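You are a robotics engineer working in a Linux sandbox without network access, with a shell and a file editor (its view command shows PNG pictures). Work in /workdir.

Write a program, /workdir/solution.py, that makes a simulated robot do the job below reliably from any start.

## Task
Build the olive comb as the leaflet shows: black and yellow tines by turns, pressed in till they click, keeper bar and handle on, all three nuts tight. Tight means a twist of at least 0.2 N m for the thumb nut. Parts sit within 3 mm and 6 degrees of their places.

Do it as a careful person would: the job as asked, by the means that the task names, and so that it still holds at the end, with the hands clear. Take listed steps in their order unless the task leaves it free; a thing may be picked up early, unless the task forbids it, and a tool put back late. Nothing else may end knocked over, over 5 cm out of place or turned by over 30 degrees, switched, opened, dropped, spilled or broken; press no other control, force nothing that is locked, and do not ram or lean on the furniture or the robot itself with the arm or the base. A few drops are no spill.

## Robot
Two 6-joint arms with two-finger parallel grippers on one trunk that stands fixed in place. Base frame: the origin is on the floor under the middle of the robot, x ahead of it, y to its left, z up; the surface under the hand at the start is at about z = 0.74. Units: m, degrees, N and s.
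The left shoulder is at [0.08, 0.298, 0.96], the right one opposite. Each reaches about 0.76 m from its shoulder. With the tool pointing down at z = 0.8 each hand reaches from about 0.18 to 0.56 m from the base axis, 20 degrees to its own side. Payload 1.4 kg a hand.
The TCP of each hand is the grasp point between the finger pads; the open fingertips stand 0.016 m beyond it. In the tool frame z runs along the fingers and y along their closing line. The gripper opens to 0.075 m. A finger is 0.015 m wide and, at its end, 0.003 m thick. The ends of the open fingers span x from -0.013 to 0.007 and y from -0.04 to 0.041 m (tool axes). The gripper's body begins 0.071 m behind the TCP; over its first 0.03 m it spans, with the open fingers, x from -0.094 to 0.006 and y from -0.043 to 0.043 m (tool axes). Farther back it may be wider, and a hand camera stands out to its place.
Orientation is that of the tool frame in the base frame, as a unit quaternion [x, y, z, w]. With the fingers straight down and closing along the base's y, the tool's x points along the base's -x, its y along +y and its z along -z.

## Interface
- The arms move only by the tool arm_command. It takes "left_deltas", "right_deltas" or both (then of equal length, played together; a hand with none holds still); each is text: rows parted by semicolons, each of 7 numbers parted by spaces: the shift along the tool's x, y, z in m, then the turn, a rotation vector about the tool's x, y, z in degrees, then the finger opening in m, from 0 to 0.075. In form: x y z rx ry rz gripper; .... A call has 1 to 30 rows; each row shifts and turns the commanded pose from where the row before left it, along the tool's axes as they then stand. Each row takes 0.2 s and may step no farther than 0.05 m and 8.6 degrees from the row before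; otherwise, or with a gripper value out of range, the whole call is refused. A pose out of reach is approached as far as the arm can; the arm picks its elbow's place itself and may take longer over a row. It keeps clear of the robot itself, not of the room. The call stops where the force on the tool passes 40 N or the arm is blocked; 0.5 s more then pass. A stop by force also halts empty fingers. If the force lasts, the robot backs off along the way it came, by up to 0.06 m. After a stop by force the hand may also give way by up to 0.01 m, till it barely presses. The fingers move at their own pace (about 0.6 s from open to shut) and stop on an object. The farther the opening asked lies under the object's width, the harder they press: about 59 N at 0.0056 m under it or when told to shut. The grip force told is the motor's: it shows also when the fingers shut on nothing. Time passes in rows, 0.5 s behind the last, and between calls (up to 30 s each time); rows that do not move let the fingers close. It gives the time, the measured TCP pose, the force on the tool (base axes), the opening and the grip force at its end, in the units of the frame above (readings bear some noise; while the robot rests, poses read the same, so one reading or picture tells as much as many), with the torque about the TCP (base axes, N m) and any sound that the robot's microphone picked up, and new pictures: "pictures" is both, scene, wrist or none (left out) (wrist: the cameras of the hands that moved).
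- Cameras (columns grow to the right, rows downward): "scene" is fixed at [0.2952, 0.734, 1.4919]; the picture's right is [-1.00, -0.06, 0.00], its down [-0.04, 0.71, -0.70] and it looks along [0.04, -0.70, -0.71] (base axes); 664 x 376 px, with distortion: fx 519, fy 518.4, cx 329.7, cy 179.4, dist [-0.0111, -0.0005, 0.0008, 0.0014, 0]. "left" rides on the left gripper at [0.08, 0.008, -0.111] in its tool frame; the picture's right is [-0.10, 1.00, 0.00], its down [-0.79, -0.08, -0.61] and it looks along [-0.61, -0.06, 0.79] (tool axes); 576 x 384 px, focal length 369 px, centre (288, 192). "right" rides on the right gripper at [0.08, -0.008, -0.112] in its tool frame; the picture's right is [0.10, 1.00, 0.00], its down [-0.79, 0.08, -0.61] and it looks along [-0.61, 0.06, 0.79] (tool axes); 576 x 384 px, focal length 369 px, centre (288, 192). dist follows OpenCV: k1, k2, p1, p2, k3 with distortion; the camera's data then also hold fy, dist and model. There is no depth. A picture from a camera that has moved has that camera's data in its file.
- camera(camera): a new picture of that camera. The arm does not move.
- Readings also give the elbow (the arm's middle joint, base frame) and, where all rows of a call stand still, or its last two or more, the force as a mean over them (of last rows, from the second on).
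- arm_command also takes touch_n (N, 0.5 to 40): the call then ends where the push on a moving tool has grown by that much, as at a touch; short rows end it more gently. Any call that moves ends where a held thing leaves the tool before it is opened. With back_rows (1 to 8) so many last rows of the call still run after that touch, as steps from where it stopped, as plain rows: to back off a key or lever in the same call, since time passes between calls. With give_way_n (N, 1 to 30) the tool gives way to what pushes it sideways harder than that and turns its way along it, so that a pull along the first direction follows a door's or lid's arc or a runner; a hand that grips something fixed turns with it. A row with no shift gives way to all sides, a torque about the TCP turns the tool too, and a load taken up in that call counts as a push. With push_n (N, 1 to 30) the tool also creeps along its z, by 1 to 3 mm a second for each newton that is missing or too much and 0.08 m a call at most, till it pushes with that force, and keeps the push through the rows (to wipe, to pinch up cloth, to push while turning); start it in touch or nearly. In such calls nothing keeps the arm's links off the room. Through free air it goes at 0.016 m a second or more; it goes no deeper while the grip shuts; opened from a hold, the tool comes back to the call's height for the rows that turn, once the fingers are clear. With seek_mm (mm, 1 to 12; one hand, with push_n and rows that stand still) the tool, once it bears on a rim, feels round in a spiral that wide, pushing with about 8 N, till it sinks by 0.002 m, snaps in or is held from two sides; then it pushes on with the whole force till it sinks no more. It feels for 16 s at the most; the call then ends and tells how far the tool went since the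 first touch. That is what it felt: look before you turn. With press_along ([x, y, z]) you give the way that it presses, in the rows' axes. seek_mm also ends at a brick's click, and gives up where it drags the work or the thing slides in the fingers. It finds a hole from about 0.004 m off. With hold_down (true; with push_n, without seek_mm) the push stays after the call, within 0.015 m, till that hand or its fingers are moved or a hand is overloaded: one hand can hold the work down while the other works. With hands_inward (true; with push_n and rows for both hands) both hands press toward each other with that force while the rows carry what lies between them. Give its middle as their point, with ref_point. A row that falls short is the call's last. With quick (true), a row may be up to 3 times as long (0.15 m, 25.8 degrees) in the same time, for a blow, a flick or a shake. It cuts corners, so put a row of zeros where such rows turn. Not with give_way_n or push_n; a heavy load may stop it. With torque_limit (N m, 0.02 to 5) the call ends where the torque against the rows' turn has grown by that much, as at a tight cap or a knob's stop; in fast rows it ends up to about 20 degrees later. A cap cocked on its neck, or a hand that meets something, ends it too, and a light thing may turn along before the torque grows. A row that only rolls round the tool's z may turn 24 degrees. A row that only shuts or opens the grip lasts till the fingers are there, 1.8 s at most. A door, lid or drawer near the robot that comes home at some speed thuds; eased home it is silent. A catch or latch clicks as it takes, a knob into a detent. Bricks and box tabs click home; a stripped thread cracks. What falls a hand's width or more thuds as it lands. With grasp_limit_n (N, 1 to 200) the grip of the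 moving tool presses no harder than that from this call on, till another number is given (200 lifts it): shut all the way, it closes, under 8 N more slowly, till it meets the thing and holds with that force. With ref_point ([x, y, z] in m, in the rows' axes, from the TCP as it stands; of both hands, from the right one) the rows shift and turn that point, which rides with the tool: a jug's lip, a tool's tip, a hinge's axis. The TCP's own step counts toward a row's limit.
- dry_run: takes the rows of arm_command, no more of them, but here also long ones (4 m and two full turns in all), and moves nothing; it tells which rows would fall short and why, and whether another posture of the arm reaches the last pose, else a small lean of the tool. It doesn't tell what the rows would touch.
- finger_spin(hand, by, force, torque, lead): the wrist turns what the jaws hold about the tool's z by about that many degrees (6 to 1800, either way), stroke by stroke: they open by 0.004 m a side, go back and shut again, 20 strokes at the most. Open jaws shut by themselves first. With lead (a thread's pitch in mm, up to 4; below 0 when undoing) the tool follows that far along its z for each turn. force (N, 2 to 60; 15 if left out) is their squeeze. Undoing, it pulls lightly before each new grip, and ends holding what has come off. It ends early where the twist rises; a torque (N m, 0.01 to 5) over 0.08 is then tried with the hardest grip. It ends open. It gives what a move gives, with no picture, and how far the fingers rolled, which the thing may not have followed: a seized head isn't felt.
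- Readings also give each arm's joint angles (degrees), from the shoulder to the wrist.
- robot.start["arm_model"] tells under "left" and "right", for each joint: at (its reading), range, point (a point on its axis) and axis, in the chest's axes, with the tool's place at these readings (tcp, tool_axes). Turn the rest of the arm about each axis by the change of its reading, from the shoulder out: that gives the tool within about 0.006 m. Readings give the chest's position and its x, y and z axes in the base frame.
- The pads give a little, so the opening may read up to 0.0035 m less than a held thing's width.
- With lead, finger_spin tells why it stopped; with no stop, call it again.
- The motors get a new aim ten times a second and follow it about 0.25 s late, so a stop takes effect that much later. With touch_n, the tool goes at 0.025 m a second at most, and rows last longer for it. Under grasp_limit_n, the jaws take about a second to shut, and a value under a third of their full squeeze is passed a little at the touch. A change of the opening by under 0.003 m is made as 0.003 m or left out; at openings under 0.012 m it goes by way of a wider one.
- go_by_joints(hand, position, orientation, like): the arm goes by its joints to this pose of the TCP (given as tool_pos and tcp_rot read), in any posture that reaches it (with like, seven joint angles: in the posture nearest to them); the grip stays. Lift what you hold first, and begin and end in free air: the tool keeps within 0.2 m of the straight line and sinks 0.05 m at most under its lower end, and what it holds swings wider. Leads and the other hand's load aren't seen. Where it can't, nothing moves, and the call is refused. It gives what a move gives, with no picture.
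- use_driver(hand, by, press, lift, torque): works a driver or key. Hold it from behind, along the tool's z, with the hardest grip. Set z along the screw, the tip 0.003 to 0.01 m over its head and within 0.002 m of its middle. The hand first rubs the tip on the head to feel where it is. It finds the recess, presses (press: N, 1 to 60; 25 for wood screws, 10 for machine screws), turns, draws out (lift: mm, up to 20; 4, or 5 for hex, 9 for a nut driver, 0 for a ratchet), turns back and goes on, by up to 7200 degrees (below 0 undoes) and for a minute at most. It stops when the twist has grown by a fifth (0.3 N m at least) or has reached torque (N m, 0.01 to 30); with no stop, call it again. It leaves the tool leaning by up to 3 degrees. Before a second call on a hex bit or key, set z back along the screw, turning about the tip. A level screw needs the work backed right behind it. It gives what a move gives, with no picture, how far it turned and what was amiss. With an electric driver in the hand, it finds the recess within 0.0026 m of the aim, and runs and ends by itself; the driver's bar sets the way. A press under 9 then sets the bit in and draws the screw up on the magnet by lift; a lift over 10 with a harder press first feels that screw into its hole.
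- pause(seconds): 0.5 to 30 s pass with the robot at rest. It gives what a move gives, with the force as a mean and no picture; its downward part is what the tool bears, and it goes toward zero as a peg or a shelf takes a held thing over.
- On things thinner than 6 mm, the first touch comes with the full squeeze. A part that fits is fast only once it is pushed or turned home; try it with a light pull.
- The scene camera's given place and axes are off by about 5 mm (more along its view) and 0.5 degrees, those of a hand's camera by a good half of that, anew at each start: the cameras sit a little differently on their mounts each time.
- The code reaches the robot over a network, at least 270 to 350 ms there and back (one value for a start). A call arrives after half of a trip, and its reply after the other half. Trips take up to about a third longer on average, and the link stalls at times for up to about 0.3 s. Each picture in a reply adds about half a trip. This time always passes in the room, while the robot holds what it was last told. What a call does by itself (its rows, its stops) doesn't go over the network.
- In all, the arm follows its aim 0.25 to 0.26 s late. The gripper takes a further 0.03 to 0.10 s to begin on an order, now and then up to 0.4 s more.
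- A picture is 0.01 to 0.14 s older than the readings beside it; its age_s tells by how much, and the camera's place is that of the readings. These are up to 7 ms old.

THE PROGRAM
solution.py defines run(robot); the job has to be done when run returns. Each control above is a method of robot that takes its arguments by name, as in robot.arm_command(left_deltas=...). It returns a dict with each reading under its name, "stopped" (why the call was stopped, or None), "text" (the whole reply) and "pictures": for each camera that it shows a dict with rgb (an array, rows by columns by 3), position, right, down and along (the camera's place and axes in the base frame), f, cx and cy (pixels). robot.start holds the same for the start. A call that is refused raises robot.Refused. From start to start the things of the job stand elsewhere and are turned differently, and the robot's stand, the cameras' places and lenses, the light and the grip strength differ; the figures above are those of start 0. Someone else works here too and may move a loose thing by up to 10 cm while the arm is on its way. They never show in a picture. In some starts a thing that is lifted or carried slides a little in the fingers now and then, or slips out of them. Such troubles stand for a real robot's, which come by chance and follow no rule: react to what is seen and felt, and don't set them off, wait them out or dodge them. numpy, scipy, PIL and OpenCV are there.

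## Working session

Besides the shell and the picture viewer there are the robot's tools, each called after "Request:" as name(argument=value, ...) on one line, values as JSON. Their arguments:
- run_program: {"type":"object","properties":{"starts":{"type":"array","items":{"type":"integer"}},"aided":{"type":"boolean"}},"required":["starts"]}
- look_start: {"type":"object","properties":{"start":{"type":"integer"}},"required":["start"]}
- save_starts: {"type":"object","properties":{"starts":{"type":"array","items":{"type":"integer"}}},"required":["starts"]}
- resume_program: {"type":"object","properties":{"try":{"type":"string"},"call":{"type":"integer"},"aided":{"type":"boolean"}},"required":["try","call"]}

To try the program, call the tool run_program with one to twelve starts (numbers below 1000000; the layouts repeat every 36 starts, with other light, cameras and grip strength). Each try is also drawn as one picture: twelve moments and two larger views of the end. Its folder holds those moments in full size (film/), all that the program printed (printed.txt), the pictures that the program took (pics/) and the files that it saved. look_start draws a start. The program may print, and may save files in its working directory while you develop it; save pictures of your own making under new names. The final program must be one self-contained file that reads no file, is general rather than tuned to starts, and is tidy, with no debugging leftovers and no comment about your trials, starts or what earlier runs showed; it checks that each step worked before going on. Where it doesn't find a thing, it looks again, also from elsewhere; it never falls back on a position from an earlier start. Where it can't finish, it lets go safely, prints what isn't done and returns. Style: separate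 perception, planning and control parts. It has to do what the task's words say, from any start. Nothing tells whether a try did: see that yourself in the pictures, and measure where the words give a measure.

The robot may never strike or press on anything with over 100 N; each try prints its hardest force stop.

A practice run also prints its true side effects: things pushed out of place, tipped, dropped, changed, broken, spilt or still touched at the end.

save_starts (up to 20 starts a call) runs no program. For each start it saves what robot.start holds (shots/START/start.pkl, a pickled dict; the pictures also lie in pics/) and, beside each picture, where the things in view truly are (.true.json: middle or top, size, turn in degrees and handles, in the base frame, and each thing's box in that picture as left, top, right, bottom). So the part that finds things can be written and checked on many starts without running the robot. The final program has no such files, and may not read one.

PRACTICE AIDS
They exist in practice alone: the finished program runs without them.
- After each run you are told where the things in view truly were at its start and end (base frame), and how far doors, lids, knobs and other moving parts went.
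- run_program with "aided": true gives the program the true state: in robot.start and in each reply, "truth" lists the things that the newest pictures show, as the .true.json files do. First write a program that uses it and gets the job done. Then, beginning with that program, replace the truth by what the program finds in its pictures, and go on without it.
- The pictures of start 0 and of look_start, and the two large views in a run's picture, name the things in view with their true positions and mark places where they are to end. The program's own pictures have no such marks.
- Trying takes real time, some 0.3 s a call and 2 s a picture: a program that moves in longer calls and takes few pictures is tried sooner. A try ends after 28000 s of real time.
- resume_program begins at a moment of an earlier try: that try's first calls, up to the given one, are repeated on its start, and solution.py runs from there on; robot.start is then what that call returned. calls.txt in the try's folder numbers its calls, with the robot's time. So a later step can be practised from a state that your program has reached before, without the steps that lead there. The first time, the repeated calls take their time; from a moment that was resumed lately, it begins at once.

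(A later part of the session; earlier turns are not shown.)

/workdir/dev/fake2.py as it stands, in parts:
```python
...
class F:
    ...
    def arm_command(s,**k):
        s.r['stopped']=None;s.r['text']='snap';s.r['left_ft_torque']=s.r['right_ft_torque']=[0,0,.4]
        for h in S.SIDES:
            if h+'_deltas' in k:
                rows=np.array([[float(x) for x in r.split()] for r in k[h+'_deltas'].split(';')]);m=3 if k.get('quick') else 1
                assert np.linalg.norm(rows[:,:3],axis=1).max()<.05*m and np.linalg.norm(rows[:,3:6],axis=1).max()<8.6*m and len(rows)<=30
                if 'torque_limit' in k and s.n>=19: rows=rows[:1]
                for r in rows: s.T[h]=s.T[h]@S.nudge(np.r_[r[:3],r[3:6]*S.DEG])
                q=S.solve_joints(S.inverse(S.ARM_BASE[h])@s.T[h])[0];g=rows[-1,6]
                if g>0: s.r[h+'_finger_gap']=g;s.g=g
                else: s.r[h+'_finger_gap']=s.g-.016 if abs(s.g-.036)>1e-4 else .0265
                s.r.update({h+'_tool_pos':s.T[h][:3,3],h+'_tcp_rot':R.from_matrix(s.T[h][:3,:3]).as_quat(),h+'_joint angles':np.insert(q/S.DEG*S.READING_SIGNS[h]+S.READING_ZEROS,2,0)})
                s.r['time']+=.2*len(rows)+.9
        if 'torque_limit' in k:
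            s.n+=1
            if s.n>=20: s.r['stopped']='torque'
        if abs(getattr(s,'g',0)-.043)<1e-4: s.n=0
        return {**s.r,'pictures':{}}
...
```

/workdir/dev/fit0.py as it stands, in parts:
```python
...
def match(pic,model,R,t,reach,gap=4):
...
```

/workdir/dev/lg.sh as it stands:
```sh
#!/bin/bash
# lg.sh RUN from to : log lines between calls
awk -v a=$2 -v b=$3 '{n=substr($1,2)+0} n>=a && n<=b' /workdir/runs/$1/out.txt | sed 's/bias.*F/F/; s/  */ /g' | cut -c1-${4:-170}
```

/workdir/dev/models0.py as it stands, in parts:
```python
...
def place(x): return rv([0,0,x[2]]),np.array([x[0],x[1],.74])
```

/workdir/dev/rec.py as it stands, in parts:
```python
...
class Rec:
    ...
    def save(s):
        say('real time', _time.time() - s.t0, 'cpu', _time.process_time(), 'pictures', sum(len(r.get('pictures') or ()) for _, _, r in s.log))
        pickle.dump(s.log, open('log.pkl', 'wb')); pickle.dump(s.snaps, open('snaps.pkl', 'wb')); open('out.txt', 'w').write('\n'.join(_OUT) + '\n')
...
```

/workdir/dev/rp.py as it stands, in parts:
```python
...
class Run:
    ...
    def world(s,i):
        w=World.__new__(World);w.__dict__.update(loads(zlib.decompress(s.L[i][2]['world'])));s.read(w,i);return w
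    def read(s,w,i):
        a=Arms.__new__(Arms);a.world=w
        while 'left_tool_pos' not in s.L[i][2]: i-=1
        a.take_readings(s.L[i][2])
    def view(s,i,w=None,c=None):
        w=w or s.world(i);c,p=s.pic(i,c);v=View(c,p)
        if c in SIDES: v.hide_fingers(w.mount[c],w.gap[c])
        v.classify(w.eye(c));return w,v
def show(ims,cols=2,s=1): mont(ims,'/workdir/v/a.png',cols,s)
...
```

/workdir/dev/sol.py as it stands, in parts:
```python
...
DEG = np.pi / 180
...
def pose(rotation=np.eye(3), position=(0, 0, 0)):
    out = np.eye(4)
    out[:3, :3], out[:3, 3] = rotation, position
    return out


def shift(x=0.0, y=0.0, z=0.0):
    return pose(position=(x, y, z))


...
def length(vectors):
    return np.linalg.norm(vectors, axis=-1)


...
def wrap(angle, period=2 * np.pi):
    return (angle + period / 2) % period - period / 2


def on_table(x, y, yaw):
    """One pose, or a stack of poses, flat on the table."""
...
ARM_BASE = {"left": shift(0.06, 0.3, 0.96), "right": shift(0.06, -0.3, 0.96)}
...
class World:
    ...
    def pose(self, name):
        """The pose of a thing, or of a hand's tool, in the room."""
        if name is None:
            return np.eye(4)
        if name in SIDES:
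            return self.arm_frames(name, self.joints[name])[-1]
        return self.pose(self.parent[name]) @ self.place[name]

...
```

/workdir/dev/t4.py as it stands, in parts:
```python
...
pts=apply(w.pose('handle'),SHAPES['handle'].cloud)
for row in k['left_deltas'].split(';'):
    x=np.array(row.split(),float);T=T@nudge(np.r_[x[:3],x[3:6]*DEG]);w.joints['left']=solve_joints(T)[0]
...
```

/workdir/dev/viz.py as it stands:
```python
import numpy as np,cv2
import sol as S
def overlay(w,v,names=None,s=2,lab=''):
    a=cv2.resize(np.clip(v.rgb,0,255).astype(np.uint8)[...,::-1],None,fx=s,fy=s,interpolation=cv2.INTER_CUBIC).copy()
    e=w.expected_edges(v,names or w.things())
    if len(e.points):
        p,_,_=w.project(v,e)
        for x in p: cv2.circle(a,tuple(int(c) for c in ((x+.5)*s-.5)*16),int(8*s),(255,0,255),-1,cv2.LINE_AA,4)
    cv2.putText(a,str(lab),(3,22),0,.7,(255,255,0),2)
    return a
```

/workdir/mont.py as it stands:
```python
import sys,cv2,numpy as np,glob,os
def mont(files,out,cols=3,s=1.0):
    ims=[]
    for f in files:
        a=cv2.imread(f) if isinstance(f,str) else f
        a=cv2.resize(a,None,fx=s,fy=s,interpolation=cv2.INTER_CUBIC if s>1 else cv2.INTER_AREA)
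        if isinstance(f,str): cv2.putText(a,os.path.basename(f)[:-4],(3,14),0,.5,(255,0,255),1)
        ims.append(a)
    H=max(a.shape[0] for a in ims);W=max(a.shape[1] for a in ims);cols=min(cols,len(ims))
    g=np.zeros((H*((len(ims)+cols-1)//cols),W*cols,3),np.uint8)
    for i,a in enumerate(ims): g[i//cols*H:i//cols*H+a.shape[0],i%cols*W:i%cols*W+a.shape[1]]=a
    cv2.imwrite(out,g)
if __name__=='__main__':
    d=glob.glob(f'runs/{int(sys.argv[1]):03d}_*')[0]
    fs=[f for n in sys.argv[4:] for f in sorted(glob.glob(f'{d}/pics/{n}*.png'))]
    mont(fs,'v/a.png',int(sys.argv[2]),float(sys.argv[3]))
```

```bash
cd /workdir; grep -n "SNAP bar" runs/015_start39/out.txt; dev/lg.sh 015_start39 322 352 130 | grep -v "glide.* 8[5-9].\.\] lean" | head -30; dev/lg.sh 015_start47 500 512 130;  cd dev; python - <<'E'
from rp import *
ims=[]
for run,I in (('015_start39',(329,333,400)),('015_start47',(490,500,600))):
  R=Run(run)
  for i in I:
    if i not in R.P: i=min(p for p in R.P if p>i)
    w,v=R.view(i);ims.append(overlay(w,v,None,1,f'{run[-2:]} {i}'))
show(ims,3,1)
E
```

```text
350:[275 670] SNAP bar
[323 778] travel r [371. -44. 898.] lean 0 miss [-0.1 0.7 1.6] F [8.3, 6.0, -1.4] gap 23.8
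[324 778] track right bar True 203/216 [-0. 0. 0.] [-0. 0. -0.] arm [0. 0. 0.]
[324 778] track right head True 239/284 233/280 [0.5 1.1 0. ] [-0. 0. -0.2] arm [-0.8 0.2 -0.5]
[325 782] travel r [406. -14. 873.] lean 0 miss [ 1.4 -0.9 0.8] F [-5.6, -3.6, -1.4] gap 23.8
[326 782] track right bar True 205/216 [ 0. -0. -0.] [-0. -0. -0.] arm [0. 0. 0.]
[326 782] track right head True 151/163 [-0.1 -0.1 -0. ] [-0. 0. 0.1] arm [ 0.2 -0.1 0.2]
[333 794] glide r [405. -14. 836.] lean 0 miss [0.4 1. 2.6] F [-0.1, -0.1, -0.7] gap 23.8
[334 797] glide r [405. -14. 814.] lean 0 miss [1.1 0.8 2.7] F [0.3, -0.3, -1.1] gap 23.8
[335 799] glide r [405. -14. 792.] lean 0 miss [1.3 0.6 2.8] F [-0.2, -0.1, -0.6] gap 23.8
[336 801] glide r [405. -14. 783.] lean 0 miss [1.3 0.9 5.3] F [1.6, 1.4, 1.3] gap 23.8
[338 805] track right bar True 205/216 [-0. -0. 0.] [-0. -0. -0.] arm [0. 0. 0.]
[338 805] track right head True 154/167 [-0.3 0.2 -0. ] [0. 0. 0.1] arm [ 0.2 -0.3 0.2]
[344 816] glide r [407. -14. 836.] lean 0 miss [0.2 0.1 0.8] F [0.2, 0.4, -0.8] gap 23.8
[345 819] glide r [407. -14. 814.] lean 0 miss [-0.7 0.4 1.7] F [0.6, -0.5, -1.3] gap 23.8
[346 821] glide r [407. -14. 792.] lean 0 miss [-0.3 0.3 1.4] F [0.9, 0.7, -1.5] gap 23.8
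[347 823] glide r [407. -14. 783.] lean 0 miss [0.4 0.6 5.2] F [-1.3, -1.6, 2.6] gap 23.8
[349 827] track right bar True 207/216 [-0. -0. 0.] [-0. 0. -0.] arm [0. 0. 0.]
[349 827] track right head True 157/168 [ 0.1 -0.1 -0. ] [-0. 0. 0.1] arm [-0.1 0.1 0.1]
[500 1142] glide r [219. -24. 819.] lean 0 miss [-1.1 -1.8 4.6] F [0.4, 0.5, 0.5] gap 26.2
[501 1143] glide r [219. -24. 819.] lean 0 miss [-1.1 -1.8 4.6] F [0.8, 0.5, 0.1] gap 26.2
[502 1143] track right nut 1 True 41/43 [-0. 0. -0.] [ 0. -0. 0.] arm [0. 0. 0.]
[502 1143] track right head True 245/292 240/291 [ 0. -0.1 0. ] [ 0. -0. 0.] arm [-0.1 -0.1 -0.4]
[503 1146] glide r [219. -24. 819.] lean 0 miss [-1.1 -2. 4.2] F [0.7, 0.8, -0.3] gap 26.2
[504 1147] glide r [219. -24. 819.] lean 0 miss [-1.1 -2. 4.2] F [0.8, 0.3, 0.4] gap 26.2
[505 1148] glide r [219. -24. 819.] lean 0 miss [-1.1 -2. 4.2] F [-0.3, 0.8, 0.0] gap 26.2
[506 1149] glide r [219. -24. 819.] lean 0 miss [-1.1 -2. 4.2] F [1.1, 0.6, 0.0] gap 26.2
[507 1150] glide r [219. -24. 819.] lean 0 miss [-1.1 -2. 4.2] F [0.9, 0.9, -0.3] gap 26.2
[508 1151] glide r [219. -24. 800.] lean 0 miss [-1.1 -1.9 23.2] F [0.6, 1.2, 0.4] gap 26.2
[509 1152] glide r [219. -24. 819.] lean 0 miss [-1.1 -1.9 4.2] F [-0.2, 1.1, 0.1] gap 26.2
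[510 1152] track right nut 1 True 41/43 [-0. 0. 0.] [ 0. -0. 0.] arm [0. 0. 0.]
[510 1152] track right head True 242/289 245/291 [ 0. -0. 0.] [ 0. -0. -0.] arm [-0. 0. -0.1]
[511 1155] glide r [219. -24. 819.] lean 0 miss [-1.1 -2. 4.1] F [0.5, 0.3, 0.6] gap 26.2
[512 1156] glide r [219. -24. 819.] lean 0 miss [-1.1 -2. 4.1] F [0.0, -0.1, -0.5] gap 26.2
```

View /workdir/v/a.png

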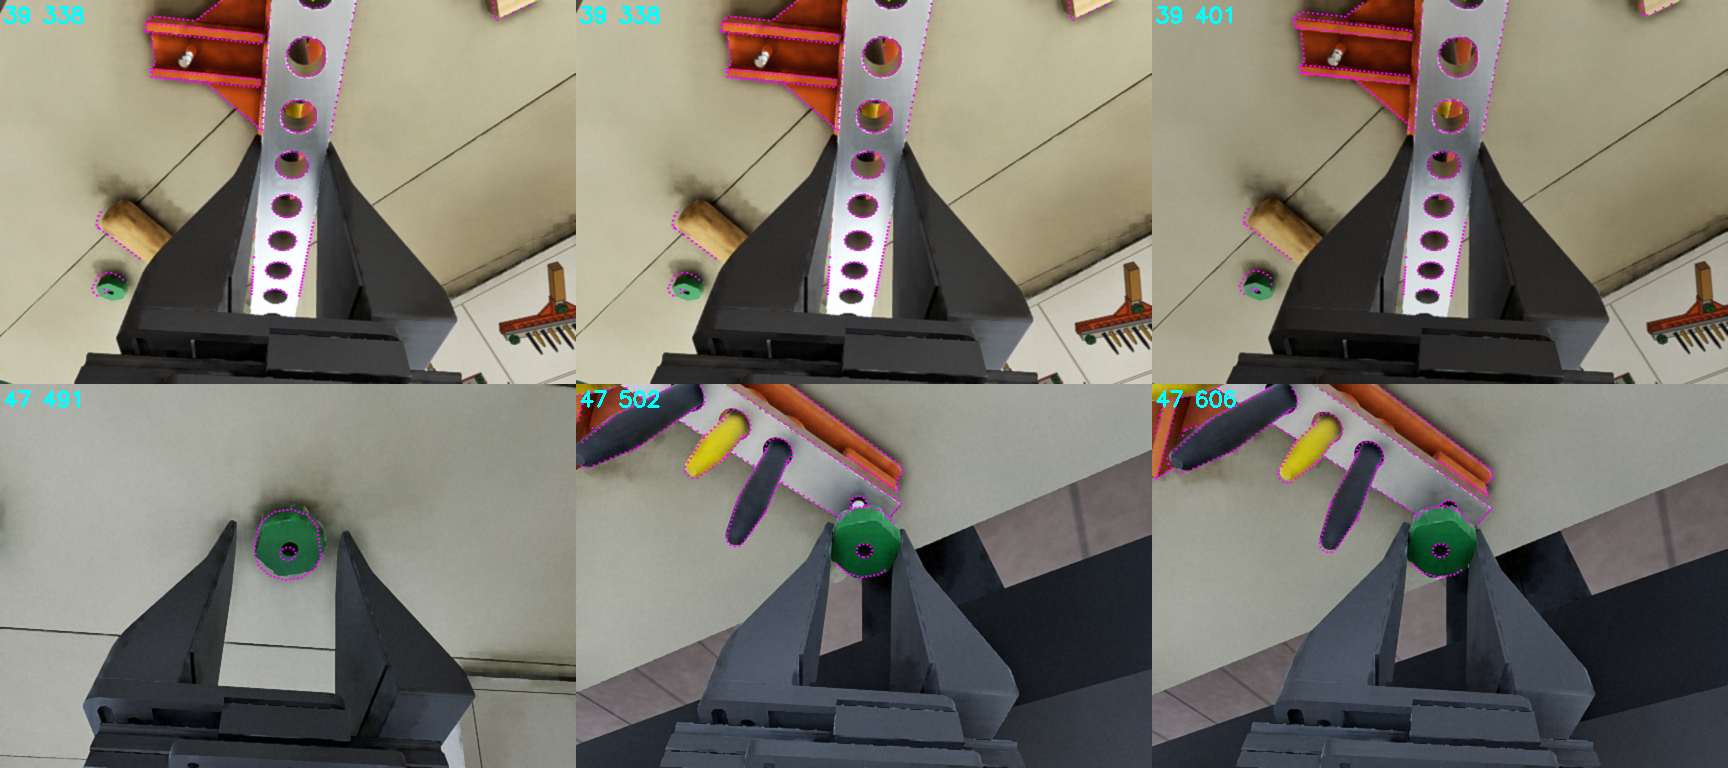

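```bash
cd /workdir; dev/lg.sh 015_start42 66 78 135; dev/lg.sh 015_start42 116 120 135;  dev/lg.sh 015_start42 131 134 135; echo; dev/lg.sh 015_start43 593 625 135 | grep -v -E "glide|SNAP"
```

```text
[66 190] > find_again nut 1 right
[67 194] travel r [ 367. -416. 983.] lean 0 miss [ 2.7 -1.9 -2.4] F [-9.4, 4.7, -4.2] gap 36.0
[68 194] recognise right nut 1 True 27/27 [-4.3 1.8 -0. ] [-0. -0. 0.] arm [0. 0. 0.]
[68 194] > move nut 3 (0.446 -0.355 0)
[68 194] > take nut 3 (1 7 1)
[69 201] travel r [ 644. -462. 802.] lean 53 miss [0.4 1.7 3.3] F [-1.1, 1.2, 2.2] gap 36.0
[70 201] track right nut 3 True 36/41 [0.1 0.4 0. ] [-0. 0. 0.] arm [-0.1 -0.6 -0.4]
[71 204] travel r [ 698. -447. 760.] lean 53 miss [-0.7 -0.1 -1.1] F [-5.1, 0.9, 1.9] gap 43.0
[72 204] track right nut 3 True 28/51 48/50 [10.6 1.3 -0. ] [-0. 0. 0.] arm [-0.1 -0.1 0.7]
[72 204] TROUBLE the nut 3 is not where it was ['move', 'take', 'reach_for']
[72 204] SNAP trouble72
[72 204] > find_again nut 3
[73 210] travel r [ 534. -408. 904.] lean 36 miss [ 2.2 1.4 -1.3] F [4.3, -0.5, 0.1] gap 43.0
[74 210] recognise right nut 3 True 26/26 [-10.2 -1.2 0. ] [ 0. -0. -0.] arm [ 0. -0.1 -0. ]
[74 210] PLAN ((nut 3 (0.446 -0.355 0)) (head (0.391 -0.155 90))) cpu 9.81
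[74 210] > move nut 3 (0.446 -0.355 0)
[74 210] > take nut 3 (1 7 1)
[75 225] travel r [ 645. -461. 802.] lean 53 miss [-0.6 -0.1 2. ] F [-1.7, 1.1, 0.8] gap 43.0
[76 225] track right nut 3 True 36/40 [0.3 0.3 0. ] [-0. 0. 0.] arm [-0. -0.3 -0.3]
[77 229] travel r [ 699. -446. 760.] lean 53 miss [-0. -1.3 0.5] F [-4.3, 0.6, 1.1] gap 43.0
[78 229] track right nut 3 True 26/51 45/48 [10.8 1. -0. ] [-0. 0. -0.] arm [-0.1 0. -0. ]
[78 229] TROUBLE the nut 3 is not where it was ['move', 'take', 'reach_for']
[78 229] SNAP trouble78
[78 229] > find_again nut 3
[116 378] recognise right nut 3 True 26/27 [ 4.8 1. -0. ] [-0. -0. 0.] arm [-0. 0. 0.]
[116 378] > move head (0.391 -0.155 90)
[116 378] > take head (1 45 0)
[117 385] travel r [445. -35. 842.] lean 0 miss [ 2.2 -1.3 0.8] F [-0.2, -0.6, 0.7] gap 36.5
[118 385] track right head False 134/484 123/487 [0. 0. 0.] [ 0. -0. 0.] arm [0. 0. 0.]
[118 385] TROUBLE the head is not where it was ['move', 'take', 'reach_for', 'make_sure', 'glance']
[118 385] SNAP trouble118
[118 385] > find_again head
[119 391] travel r [ 457. -101. 939.] lean 24 miss [-1.1 1.1 -1.5] F [2.3, 2.2, 0.7] gap 36.5
[120 391] recognise right head True 304/339 303/339 304/339 [-25.7 1.1 -0. ] [-0. 0. 0.5] arm [-0.4 -0. 0.2]
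[120 391] PLAN ((head (0.391 -0.155 90))) cpu 9.92
[120 391] > move head (0.391 -0.155 90)
[120 391] > take head (1 46 0)
[131 432] travel r [ 342. -182. 983.] lean 0 miss [ 1.3 -1.9 2.4] F [7.7, 4.6, 3.0] gap 39.8
[132 432] recognise right head True 453/482 454/481 454/481 [-0. -1.4 0. ] [ 0. -0. 0.] arm [-0.1 0.2 -0.4]
[132 432] > take yellow tine 5 (1 4 11)
[133 438] travel r [381. 166. 854.] lean 38 miss [ 2.8 -5.2 -3.3] F [-0.9, -0.4, 1.0] gap 39.8
[134 438] track right rack False 52/361 97/402 [0. 0. 0.] [-0. 0. -0.] arm [0. 0. 0.]
[134 438] TROUBLE the rack is not where it was ['fit', 'take', 'reach_for', 'make_sure', 'glance']
[134 438] SNAP trouble134
[134 438] GAVE UP the rack is not where it was

[593 1578] recognise right head True 521/592 [-0.2 -0.5 -0.1] [ -0. 0. 179.8] arm [-0. 0. 0.]
[593 1578] > insert head (0.000 -0.130 0) 0.0245 0.0040
[593 1578] TROUBLE the place of the handle is out of reach ['fit', 'insert', 'best_turn']
[593 1578] > put_back
[593 1578] > set_down (0.370 -0.268 19)
[594 1588] travel r [ 370. -267. 766.] lean 10 miss [1.9 0.4 1.7] F [0.5, 0.7, -0.1] gap 25.6
[595 1590] > let_go None (0.370 -0.268 19)
[596 1591] PLAN ((head (0.413 -0.070 -59))) cpu 4.94
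[596 1591] > move head (0.413 -0.070 -59)
[596 1591] > take head (0 10 0)
[597 1602] travel r [ 200. -500. 1000.] lean 0 miss [ 1.7 -1.3 4.7] F [0.1, 2.3, -3.2] gap 35.7
[599 1612] travel l [ 353. -137. 826.] lean 20 miss [ 2.4 3.4 -0.9] F [-2.2, 2.5, -0.5] gap 18.1
[600 1612] track left head False 63/844 182/728 [0. 0. 0.] [-0. 0. 0.] arm [0. 0. 0.]
[600 1612] TROUBLE the head is not where it was ['move', 'take', 'reach_for', 'make_sure', 'glance']
[600 1612] > find_again head
[602 1624] travel l [ 200. 500. 1000.] lean 0 miss [ 3.5 0.2 -0.7] F [3.2, 1.3, 1.2] gap 18.1
[603 1628] travel r [ 346. -146. 983.] lean 0 miss [-0.7 -1. -2.4] F [-2.4, -2.2, -0.3] gap 35.7
[604 1628] recognise right head True 526/663 [-0.4 -0.2 -0. ] [0. 0. 0.] arm [0. 0.1 0.3]
[604 1628] PLAN ((head (0.413 -0.070 -59))) cpu 4.42
[604 1628] > move head (0.413 -0.070 -59)
[604 1628] > take head (0 10 0)
[605 1639] travel r [ 200. -500. 1000.] lean 0 miss [ 2. -0.4 0.8] F [1.5, 1.4, 1.1] gap 35.7
[607 1649] travel l [ 352. -137. 826.] lean 20 miss [ 4. 4.9 -0.5] F [-3.8, 5.7, -0.2] gap 18.1
[608 1649] track left head False 72/871 195/724 [0. 0. 0.] [ 0. 0. -0.] arm [0. 0. 0.]
[608 1649] TROUBLE the head is not where it was ['move', 'take', 'reach_for', 'make_sure', 'glance']
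[608 1649] > find_again head
[610 1661] travel l [ 200. 500. 1000.] lean 0 miss [3.6 2.5 0.8] F [0.3, 1.0, 0.8] gap 18.1
[611 1665] travel r [ 346. -146. 983.] lean 0 miss [-0.9 -2.7 -2.2] F [-0.2, -1.0, -0.3] gap 35.7
[612 1665] recognise right head True 523/664 [-0.1 -0.1 -0. ] [-0. -0. 0.1] arm [-0. 0. 0.4]
[612 1665] PLAN ((head (0.413 -0.070 -59))) cpu 4.38
[612 1665] > move head (0.413 -0.070 -59)
[612 1665] > take head (0 10 0)
[613 1676] travel r [ 200. -500. 1000.] lean 0 miss [ 1.8 -2.8 1.4] F [-0.4, 3.0, -2.5] gap 35.7
[615 1686] travel l [ 352. -137. 826.] lean 20 miss [1.6 5.1 2.8] F [-3.3, 3.9, 0.6] gap 18.1
[616 1686] track left head True 75/785 406/604 [10.1 6. 0. ] [-0. -0. -0.3] arm [-0.4 0.2 -0.8]
[617 1692] travel l [ 341. -154. 760.] lean 20 miss [-3.2 2.9 1.8] F [-0.2, 0.4, 1.0] gap 48.1
[624 1703] TROUBLE the head is not where it was ['move', 'take']
[624 1703] > find_again head
```

```bash
cd /workdir/dev; python - <<'E'
from rp import *
ims=[]
for run,I in (('015_start42',(70,72,118,134)),('015_start43',(593,)),('015_start38',(500,))):
  R=Run(run)
  for i in I:
    if i not in R.P: i=min(p for p in R.P if p>i)
    w,v=R.view(i);ims.append(overlay(w,v,None,1,f'{run[-2:]} {i}'))
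    print(i,[(t['name'][:9],t['centre'],t['yaw']) for t in R.L[i][2]['truth'] if 'tine' not in t['name'] or 'board' in t['name']])
    if '42' in run: print('   est',w.pose('nut 3')[:3,3]*1e3,(w.pose('head')@shift(y=-.035))[:3,3]*1e3,w.pose('rack')[:3,3]*1e3,'err',w.errors['right'][:3]*1e3,w.errors['right'][3:12]/DEG)
show(ims,3,1)
E
cd ..; dev/lg.sh 015_start42 0 45 135 | grep -E "track|recog"
```

```text
70 [('comb head', [0.597, 0.018, 0.767], -175.0), ('keeper ba', [0.559, -0.219, 0.746], -60.0), ('comb hand', [0.515, -0.345, 0.753], 21.0), ('thumb nut', [0.55, -0.078, 0.748], 99.0), ('thumb nut', [0.412, -0.416, 0.748], -25.0)]
   est [ 708.24 -444.49  740.  ] [585.72   7.37 740.  ] [458.95 257.76 740.  ] err [-2.52  0.52  2.69] [-0.14  0.19  0.01  0.02 -0.01  0.12 -2.71 -2.78  3.75]
72 [('comb head', [0.597, 0.018, 0.767], -175.0), ('keeper ba', [0.559, -0.219, 0.746], -60.0), ('comb hand', [0.515, -0.345, 0.753], 21.0), ('thumb nut', [0.55, -0.078, 0.748], 99.0), ('thumb nut', [0.412, -0.416, 0.748], -25.0)]
   est [ 708.31 -444.09  740.  ] [585.72   7.37 740.  ] [458.95 257.76 740.  ] err [-2.38  0.41  2.56] [-0.12  0.19  0.01  0.01  0.06  0.09 -2.69 -2.78  3.78]
118 [('comb head', [0.597, 0.018, 0.767], -175.0), ('keeper ba', [0.559, -0.219, 0.746], -60.0), ('comb hand', [0.515, -0.345, 0.753], 21.0), ('thumb nut', [0.55, -0.078, 0.748], 99.0), ('thumb nut', [0.412, -0.416, 0.748], -25.0)]
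   est [ 450.66 -354.02  740.  ] [585.72   7.37 740.  ] [458.95 257.76 740.  ] err [-2.63  0.68  2.37] [-0.18  0.21  0.    0.01  0.46 -0.3  -2.62 -2.74  3.68]
134 [('comb head', [0.415, -0.145, 0.767], 91.0), ('keeper ba', [0.559, -0.219, 0.746], -60.0), ('comb hand', [0.515, -0.345, 0.753], 21.0), ('thumb nut', [0.55, -0.078, 0.748], 99.0), ('thumb nut', [0.412, -0.416, 0.748], -25.0)]
   est [ 450.52 -353.72  740.  ] [ 427.19 -155.06  740.01] [458.95 257.76 740.  ] err [-2.68  0.87  1.47] [-0.14 -0.01  0.    0.01  0.47 -0.18 -2.76 -2.73  3.71]
593 [('comb head', [0.433, -0.095, 0.767], 120.0), ('keeper ba', [0.403, -0.111, 0.774], -60.0), ('comb hand', [0.379, -0.123, 0.917], 120.0), ('thumb nut', [0.333, 0.013, 0.789], 83.0), ('thumb nut', [0.474, -0.236, 0.789], 119.0)]
501 [('comb head', [0.409, -0.118, 0.767], 109.0), ('keeper ba', [0.377, -0.129, 0.774], 108.0), ('comb hand', [0.392, -0.466, 0.978], 96.0), ('thumb nut', [0.331, 0.007, 0.789], 88.0), ('thumb nut', [0.422, -0.265, 0.789], 66.0), ('thumb nut', [0.549, -0.342, 0.748], -10.0)]
[9 20] recognise right head True 398/426 392/424 393/422 [-11.4 7.3 0. ] [-0. -0. -2.4] arm [ 9.9 -4. 5. ]
[11 26] track right head True 319/386 315/385 [ 1.6 -1.8 -0. ] [0. 0. 1.3] arm [-1.6 0.6 -0.1]
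[17 38] recognise right nut 1 True 25/25 25/25 [ 740.1 -329.3 740. ] [-0. -0. -0.] arm [ 0.1 0. -0.4]
[19 43] recognise right nut 2 True 31/31 [558.4 -88. 740. ] [ 0. 0. -0.] arm [ 0. -0. -0.]
[21 47] recognise right nut 3 True 26/26 [ 707.1 -441.4 740. ] [-0. 0. -0.] arm [ 0.2 -0.2 -0.4]
[23 52] recognise right handle True 93/100 94/100 52/69 [ 514.8 -293.6 740. ] [ -0. 0. -136.4] arm [ 0.7 -0.8 -0.6]
[25 59] recognise right bar True 304/305 305/305 266/305 [ 402.7 -292.4 740. ] [ -0. 0. -90.7] arm [0.2 0.3 0.4]
[28 69] recognise left rack True 459/471 377/510 345/450 [456.8 263.5 740. ] [ 0. -0. -113.6] arm [-11.8 -0.4 1.5]
[30 75] track left rack True 434/444 [ 0.9 0.9 -0. ] [ 0. -0. 0.4] arm [-1. -0.6 -0.3]
[32 80] track left rack True 497/510 [ 3.6 1.7 -0. ] [ 0. -0. 0.8] arm [-2.3 -3.6 -0.1]
[34 84] track left head None 263/466 267/466 [-0. 0. -0.] [0. 0. 0.] arm [0. 0. 0.]
[34 84] recognise left head True 402/474 399/471 395/468 [23.5 -1.2 0. ] [ 0. -0. -0.4] arm [ 1.5 -0.2 -1.3]
[38 114] track right bar True 266/266 [ 0.2 -0. -0. ] [ 0. -0. 0.1] arm [0.2 0.5 0.3]
[40 118] track right bar True 251/251 [0.1 0.1 0. ] [-0. -0. -0.] arm [-0.3 0.3 0.2]
```

View /workdir/v/a.png

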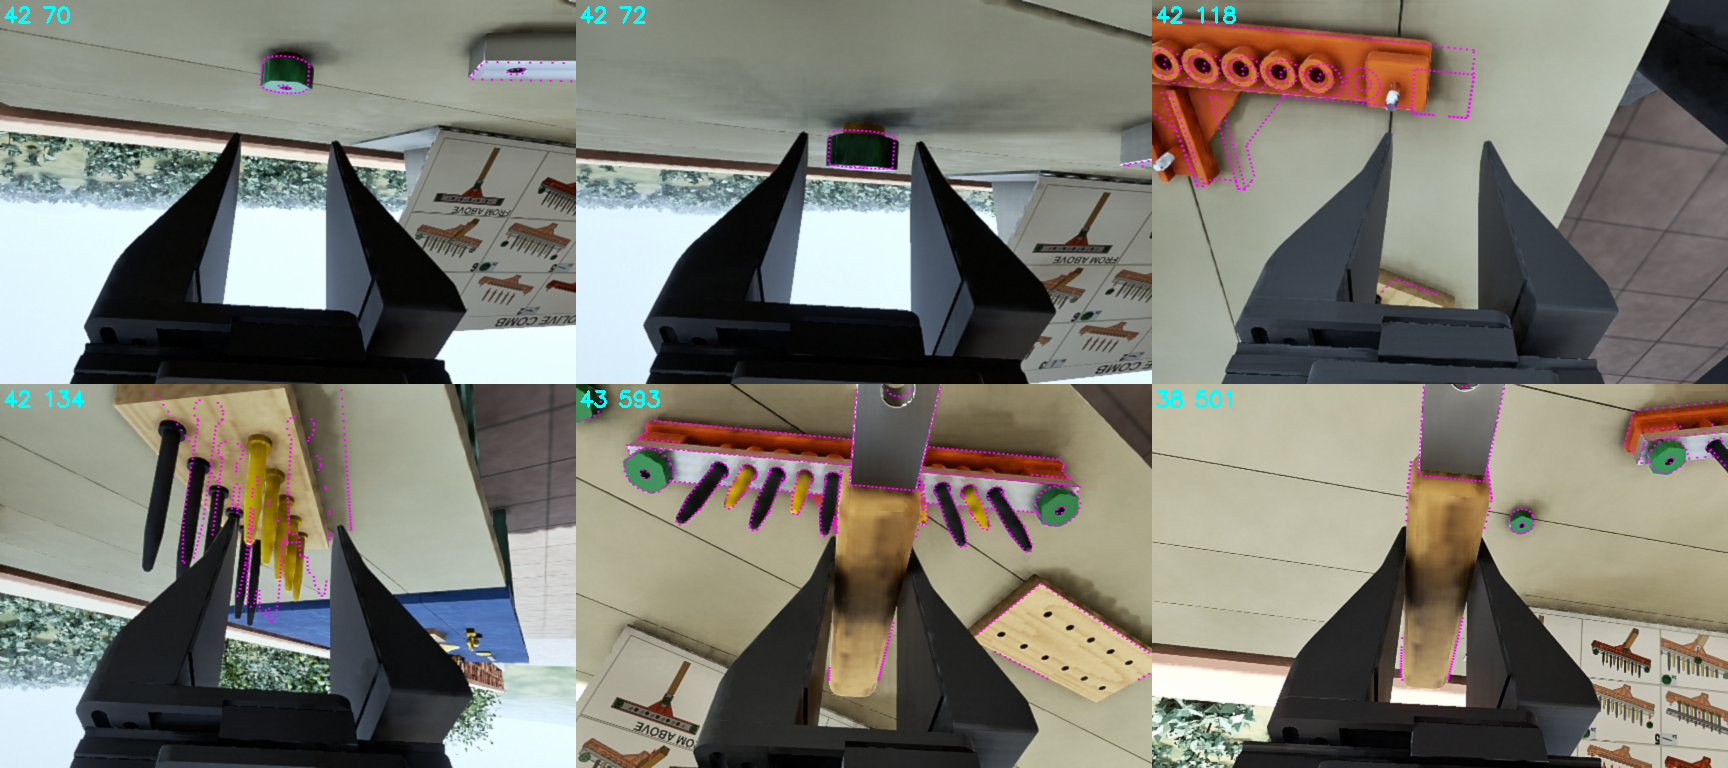

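```bash
cd /workdir/dev; cat > drift.py <<'E'
from rp import *
import re
for d in sorted(glob.glob(f'/workdir/runs/{sys.argv[1]}*')):
    R=Run(os.path.basename(d));lines=open(d+'/out.txt').read().split('\n');segs=[];st=None
    for l in lines:
        m=re.match(r'\[(\d+) ',l)
        if not m: continue
        i=int(m[1])
        if 'SNAP' in l and 'trouble' not in l or 'GAVE' in l or 'real time' in l:
            if st: segs.append((st,i));st=None
            nut='SNAP nut' in l
        if '> let_go head' in l and nut: st=i
    for a,b in segs:
        P=[(i,t) for i in R.P if a<=i<=b for t in R.L[i][2]['truth'] if t['name']=='comb head']
        strokes=[i for i in range(a,b) if 'torque_limit' in R.L[i][1]]
        if not strokes: continue
        h='left' if 'left_deltas' in R.L[strokes[0]][1] else 'right';r=R.L[strokes[0]][2]
        lean=np.arccos(-R.world(P[0][0]).pose(h)[2,2])/DEG
        tw=[l.split()[-1][:4] for l in lines if '< twist' in l and a<=int(l[1:].split()[0])<=b]
        print(d[-2:],h[0],'r%.2f'%length(np.array(r[h+'_tool_pos'][:2])-ARM_BASE[h][:2,3]),'l%d'%lean,'n',len(strokes),'stops',[k+1 for k,i in enumerate(strokes) if R.L[i][2]['stopped']],'oor',sum('out of reach' in R.L[i][2]['text'] for i in range(a,b)),'yaw',*[int(wrap(t['yaw']-P[0][1]['yaw'],360)) for i,t in P],'d',int(1e3*length(np.subtract(P[-1][1]['centre'],P[0][1]['centre']))),'tw',*[t[1:] for t in tw])
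E
python drift.py 015 | cut -c1-220
```

```text
36 l r0.49 l0 n 19 stops [19] oor 0 yaw 0 0 0 0 -1 -2 d 9 tw .23 .27 .24 .25 .35 .30 .30 .25 .46
36 l r0.33 l0 n 34 stops [34] oor 13 yaw 0 -1 -1 -2 -2 -3 -3 -3 -4 -7 -7 -7 -7 -7 -7 -7 41 41 20 20 20 d 41 tw .06 .08 .07 .08 .06 .07 .04 .06 .07 .19 .20 .25 .14 .22 .33 .23 .21 .23 .44 .49
37 r r0.41 l0 n 19 stops [19] oor 0 yaw 0 0 -1 -2 -3 -2 d 3 tw .22 .37 .29 .33 .28 .28 .30 .39
37 r r0.44 l0 n 19 stops [19] oor 0 yaw 0 0 0 0 0 1 d 3 tw .19 .26 .27 .33 .41
37 l r0.49 l0 n 19 stops [19] oor 21 yaw 0 0 -1 1 0 1 1 2 d 8 tw .04 .04 .05 .06 .07 .06 .05 .06 .04 .07 .04 .03 .00 .15 .41 .17 .34 .26 .31 .30 .34 .54
38 r r0.42 l0 n 19 stops [19] oor 0 yaw 0 0 -1 -2 -3 -3 d 4 tw .14 .25 .34 .35
38 r r0.37 l10 n 19 stops [19] oor 0 yaw 0 0 0 0 0 1 d 5 tw .19 .26 .23 .34 .34
39 r r0.48 l0 n 19 stops [19] oor 0 yaw 0 0 0 0 -5 -5 -6 -4 d 28 tw .19 .29 .43
39 r r0.47 l0 n 19 stops [19] oor 20 yaw 0 1 1 2 2 8 12 12 12 12 12 12 12 12 d 18 tw 0.1 0.1 0.1 0.1 0.1 0.1 0.1 0.1 0.1 0.1 0.1 0.1
40 r r0.47 l0 n 19 stops [19] oor 0 yaw 0 -1 -2 -3 -4 -3 d 3 tw .25 .32 .34 .33 .35 .42
40 r r0.47 l0 n 19 stops [19] oor 0 yaw 0 1 1 1 1 3 d 3 tw .15 .27 .30 .39
40 r r0.38 l29 n 19 stops [19] oor 0 yaw 0 0 0 0 -1 0 d 4 tw .18 .35 .35
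41 l r0.41 l10 n 19 stops [19] oor 0 yaw 0 -1 -2 -3 -5 -19 d 47 tw .12 .10 .31 .26 .28 .14 .27 .41 .44
41 l r0.37 l0 n 19 stops [19] oor 0 yaw 0 0 0 1 2 2 d 2 tw .28 .18 .29 .24 .33 .40
43 r r0.43 l10 n 19 stops [19] oor 0 yaw 0 0 -1 -1 -2 -20 d 55 tw .23 .22 .36 .30 .27 .20 .22 .20 .27 .19 .28 .40
43 r r0.43 l0 n 19 stops [19] oor 0 yaw 0 -1 -1 -2 -2 -1 d 6 tw .16 .26 .27 .32 .35 .32 .39
44 r r0.42 l52 n 19 stops [19] oor 0 yaw 0 0 -1 -1 -2 -10 d 48 tw .21 .24 .33 .29 .31 .25 .25 .29 .50
44 l r0.51 l30 n 19 stops [19] oor 0 yaw 0 0 49 49 49 48 48 47 25 d 101 tw .20 .22 .25 .26 .25 .23 .19 .26 .29 .23 .23 .47
44 r r0.52 l29 n 19 stops [19] oor 0 yaw 0 0 0 0 0 2 d 4 tw .24 .50
45 r r0.49 l0 n 19 stops [19] oor 0 yaw 0 0 0 -1 -1 -3 d 4 tw .24 .46
45 r r0.35 l0 n 16 stops [] oor 0 yaw 0 -1 -1 -1 d 2 tw
46 r r0.42 l52 n 19 stops [19] oor 0 yaw 0 -1 -1 -2 -2 -2 d 5 tw .45 .30
46 l r0.51 l10 n 20 stops [] oor 0 yaw 0 0 0 1 1 1 0 -24 -24 -24 d 67 tw
```

```bash
cd /workdir/dev; cat > tight.py <<'E'
from rp import *
import re
def segs_of(d):
    lines=open(d+'/out.txt').read().split('\n');segs=[];st=None
    for l in lines:
        m=re.match(r'\[(\d+) ',l)
        if not m: continue
        i=int(m[1])
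        if 'SNAP' in l and 'trouble' not in l or 'GAVE' in l or 'real time' in l:
            if st: segs.append((st,i,nut));st=None
            nut=l[-5:] if 'SNAP nut' in l else None
        if '> let_go head' in l and nut: st=i
    return lines,segs
for d in sorted(glob.glob(f'/workdir/runs/{sys.argv[1]}*')):
    R=Run(os.path.basename(d));lines,segs=segs_of(d)
    for a,b,n in segs:
        out=[]
        for i in [i for i in R.P if a<=i<=b]:
            T=R.L[i][2]['truth'];w=R.world(i);H=[t for t in T if t['name']=='comb head']
            if not H: continue
            H=H[0];p=(on_table(*H['centre'][:2],H['yaw']*DEG)@shift(y=.035)@w.place[n])[:3,3]
            N=[t for t in T if 'nut' in t['name'] and length(t['centre'][:2]-p[:2])<.015]
            if N: out.append((N[0]['yaw']-H['yaw'],N[0]['centre'][2]))
        tw=[l.split()[-1][1:4] for l in lines if '< twist' in l and a<=int(l[1:].split()[0])<=b]
        if out: print(d[-2:],n,[int((y-out[0][0])%360) for y,z in out],out[0][1],out[-1][1],*tw[-6:])
E
python tight.py 015 | cut -c1-220
```

```text
36 nut 3 [0, 244, 128, 14, 261, 348] 0.795 0.789 .25 .35 .30 .30 .25 .46
36 nut 2 [0, 124, 247, 12, 136, 260, 24, 148, 273, 237, 237, 237, 237, 237, 237, 236, 237, 237, 237, 237, 237] 0.795 0.789 .33 .23 .21 .23 .44 .49
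37 nut 2 [0, 243, 127, 12, 256, 348] 0.795 0.789 .29 .33 .28 .28 .30 .39
37 nut 3 [0, 244, 127, 12, 258, 350] 0.795 0.789 .19 .26 .27 .33 .41
38 nut 2 [0, 243, 127, 12, 257, 351] 0.795 0.789 .14 .25 .34 .35
38 nut 1 [0, 243, 125, 8, 249, 349] 0.795 0.789 .19 .26 .23 .34 .34
39 nut 2 [0, 244, 127, 16, 127, 127, 10, 353] 0.795 0.789 .19 .29 .43
39 nut 1 [0, 243, 126, 8, 251, 357, 357, 357, 357, 357, 357, 357, 357, 357] 0.795 0.789 0.1 0.1 0.1 0.1 0.1 0.1
40 nut 3 [0, 244, 128, 14, 258, 347] 0.795 0.789 .25 .32 .34 .33 .35 .42
40 nut 2 [0, 242, 126, 9, 253, 351] 0.795 0.789 .15 .27 .30 .39
41 nut 2 [0, 245, 129, 14, 261, 348] 0.795 0.789 .26 .28 .14 .27 .41 .44
41 nut 1 [0, 242, 124, 6, 249, 348] 0.795 0.789 .28 .18 .29 .24 .33 .40
43 nut 3 [0, 244, 129, 12, 257, 349] 0.795 0.789 .22 .20 .27 .19 .28 .40
43 nut 1 [0, 244, 127, 10, 253, 346] 0.795 0.789 .26 .27 .32 .35 .32 .39
44 nut 2 [0, 242, 124, 5, 249, 349] 0.795 0.789 .29 .31 .25 .25 .29 .50
44 nut 1 [0, 1, 0, 0, 242, 127, 10, 251, 349] 0.795 0.789 .19 .26 .29 .23 .23 .47
45 nut 1 [0, 244, 128, 11, 255, 359] 0.795 0.789 .24 .46
45 nut 3 [0, 124, 246, 9] 0.795 0.793
46 nut 1 [0, 243, 125, 9, 252, 354] 0.795 0.789 .45 .30
46 nut 2 [0, 124, 247, 8, 8, 8, 131, 281, 281, 281] 0.795 0.792
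```

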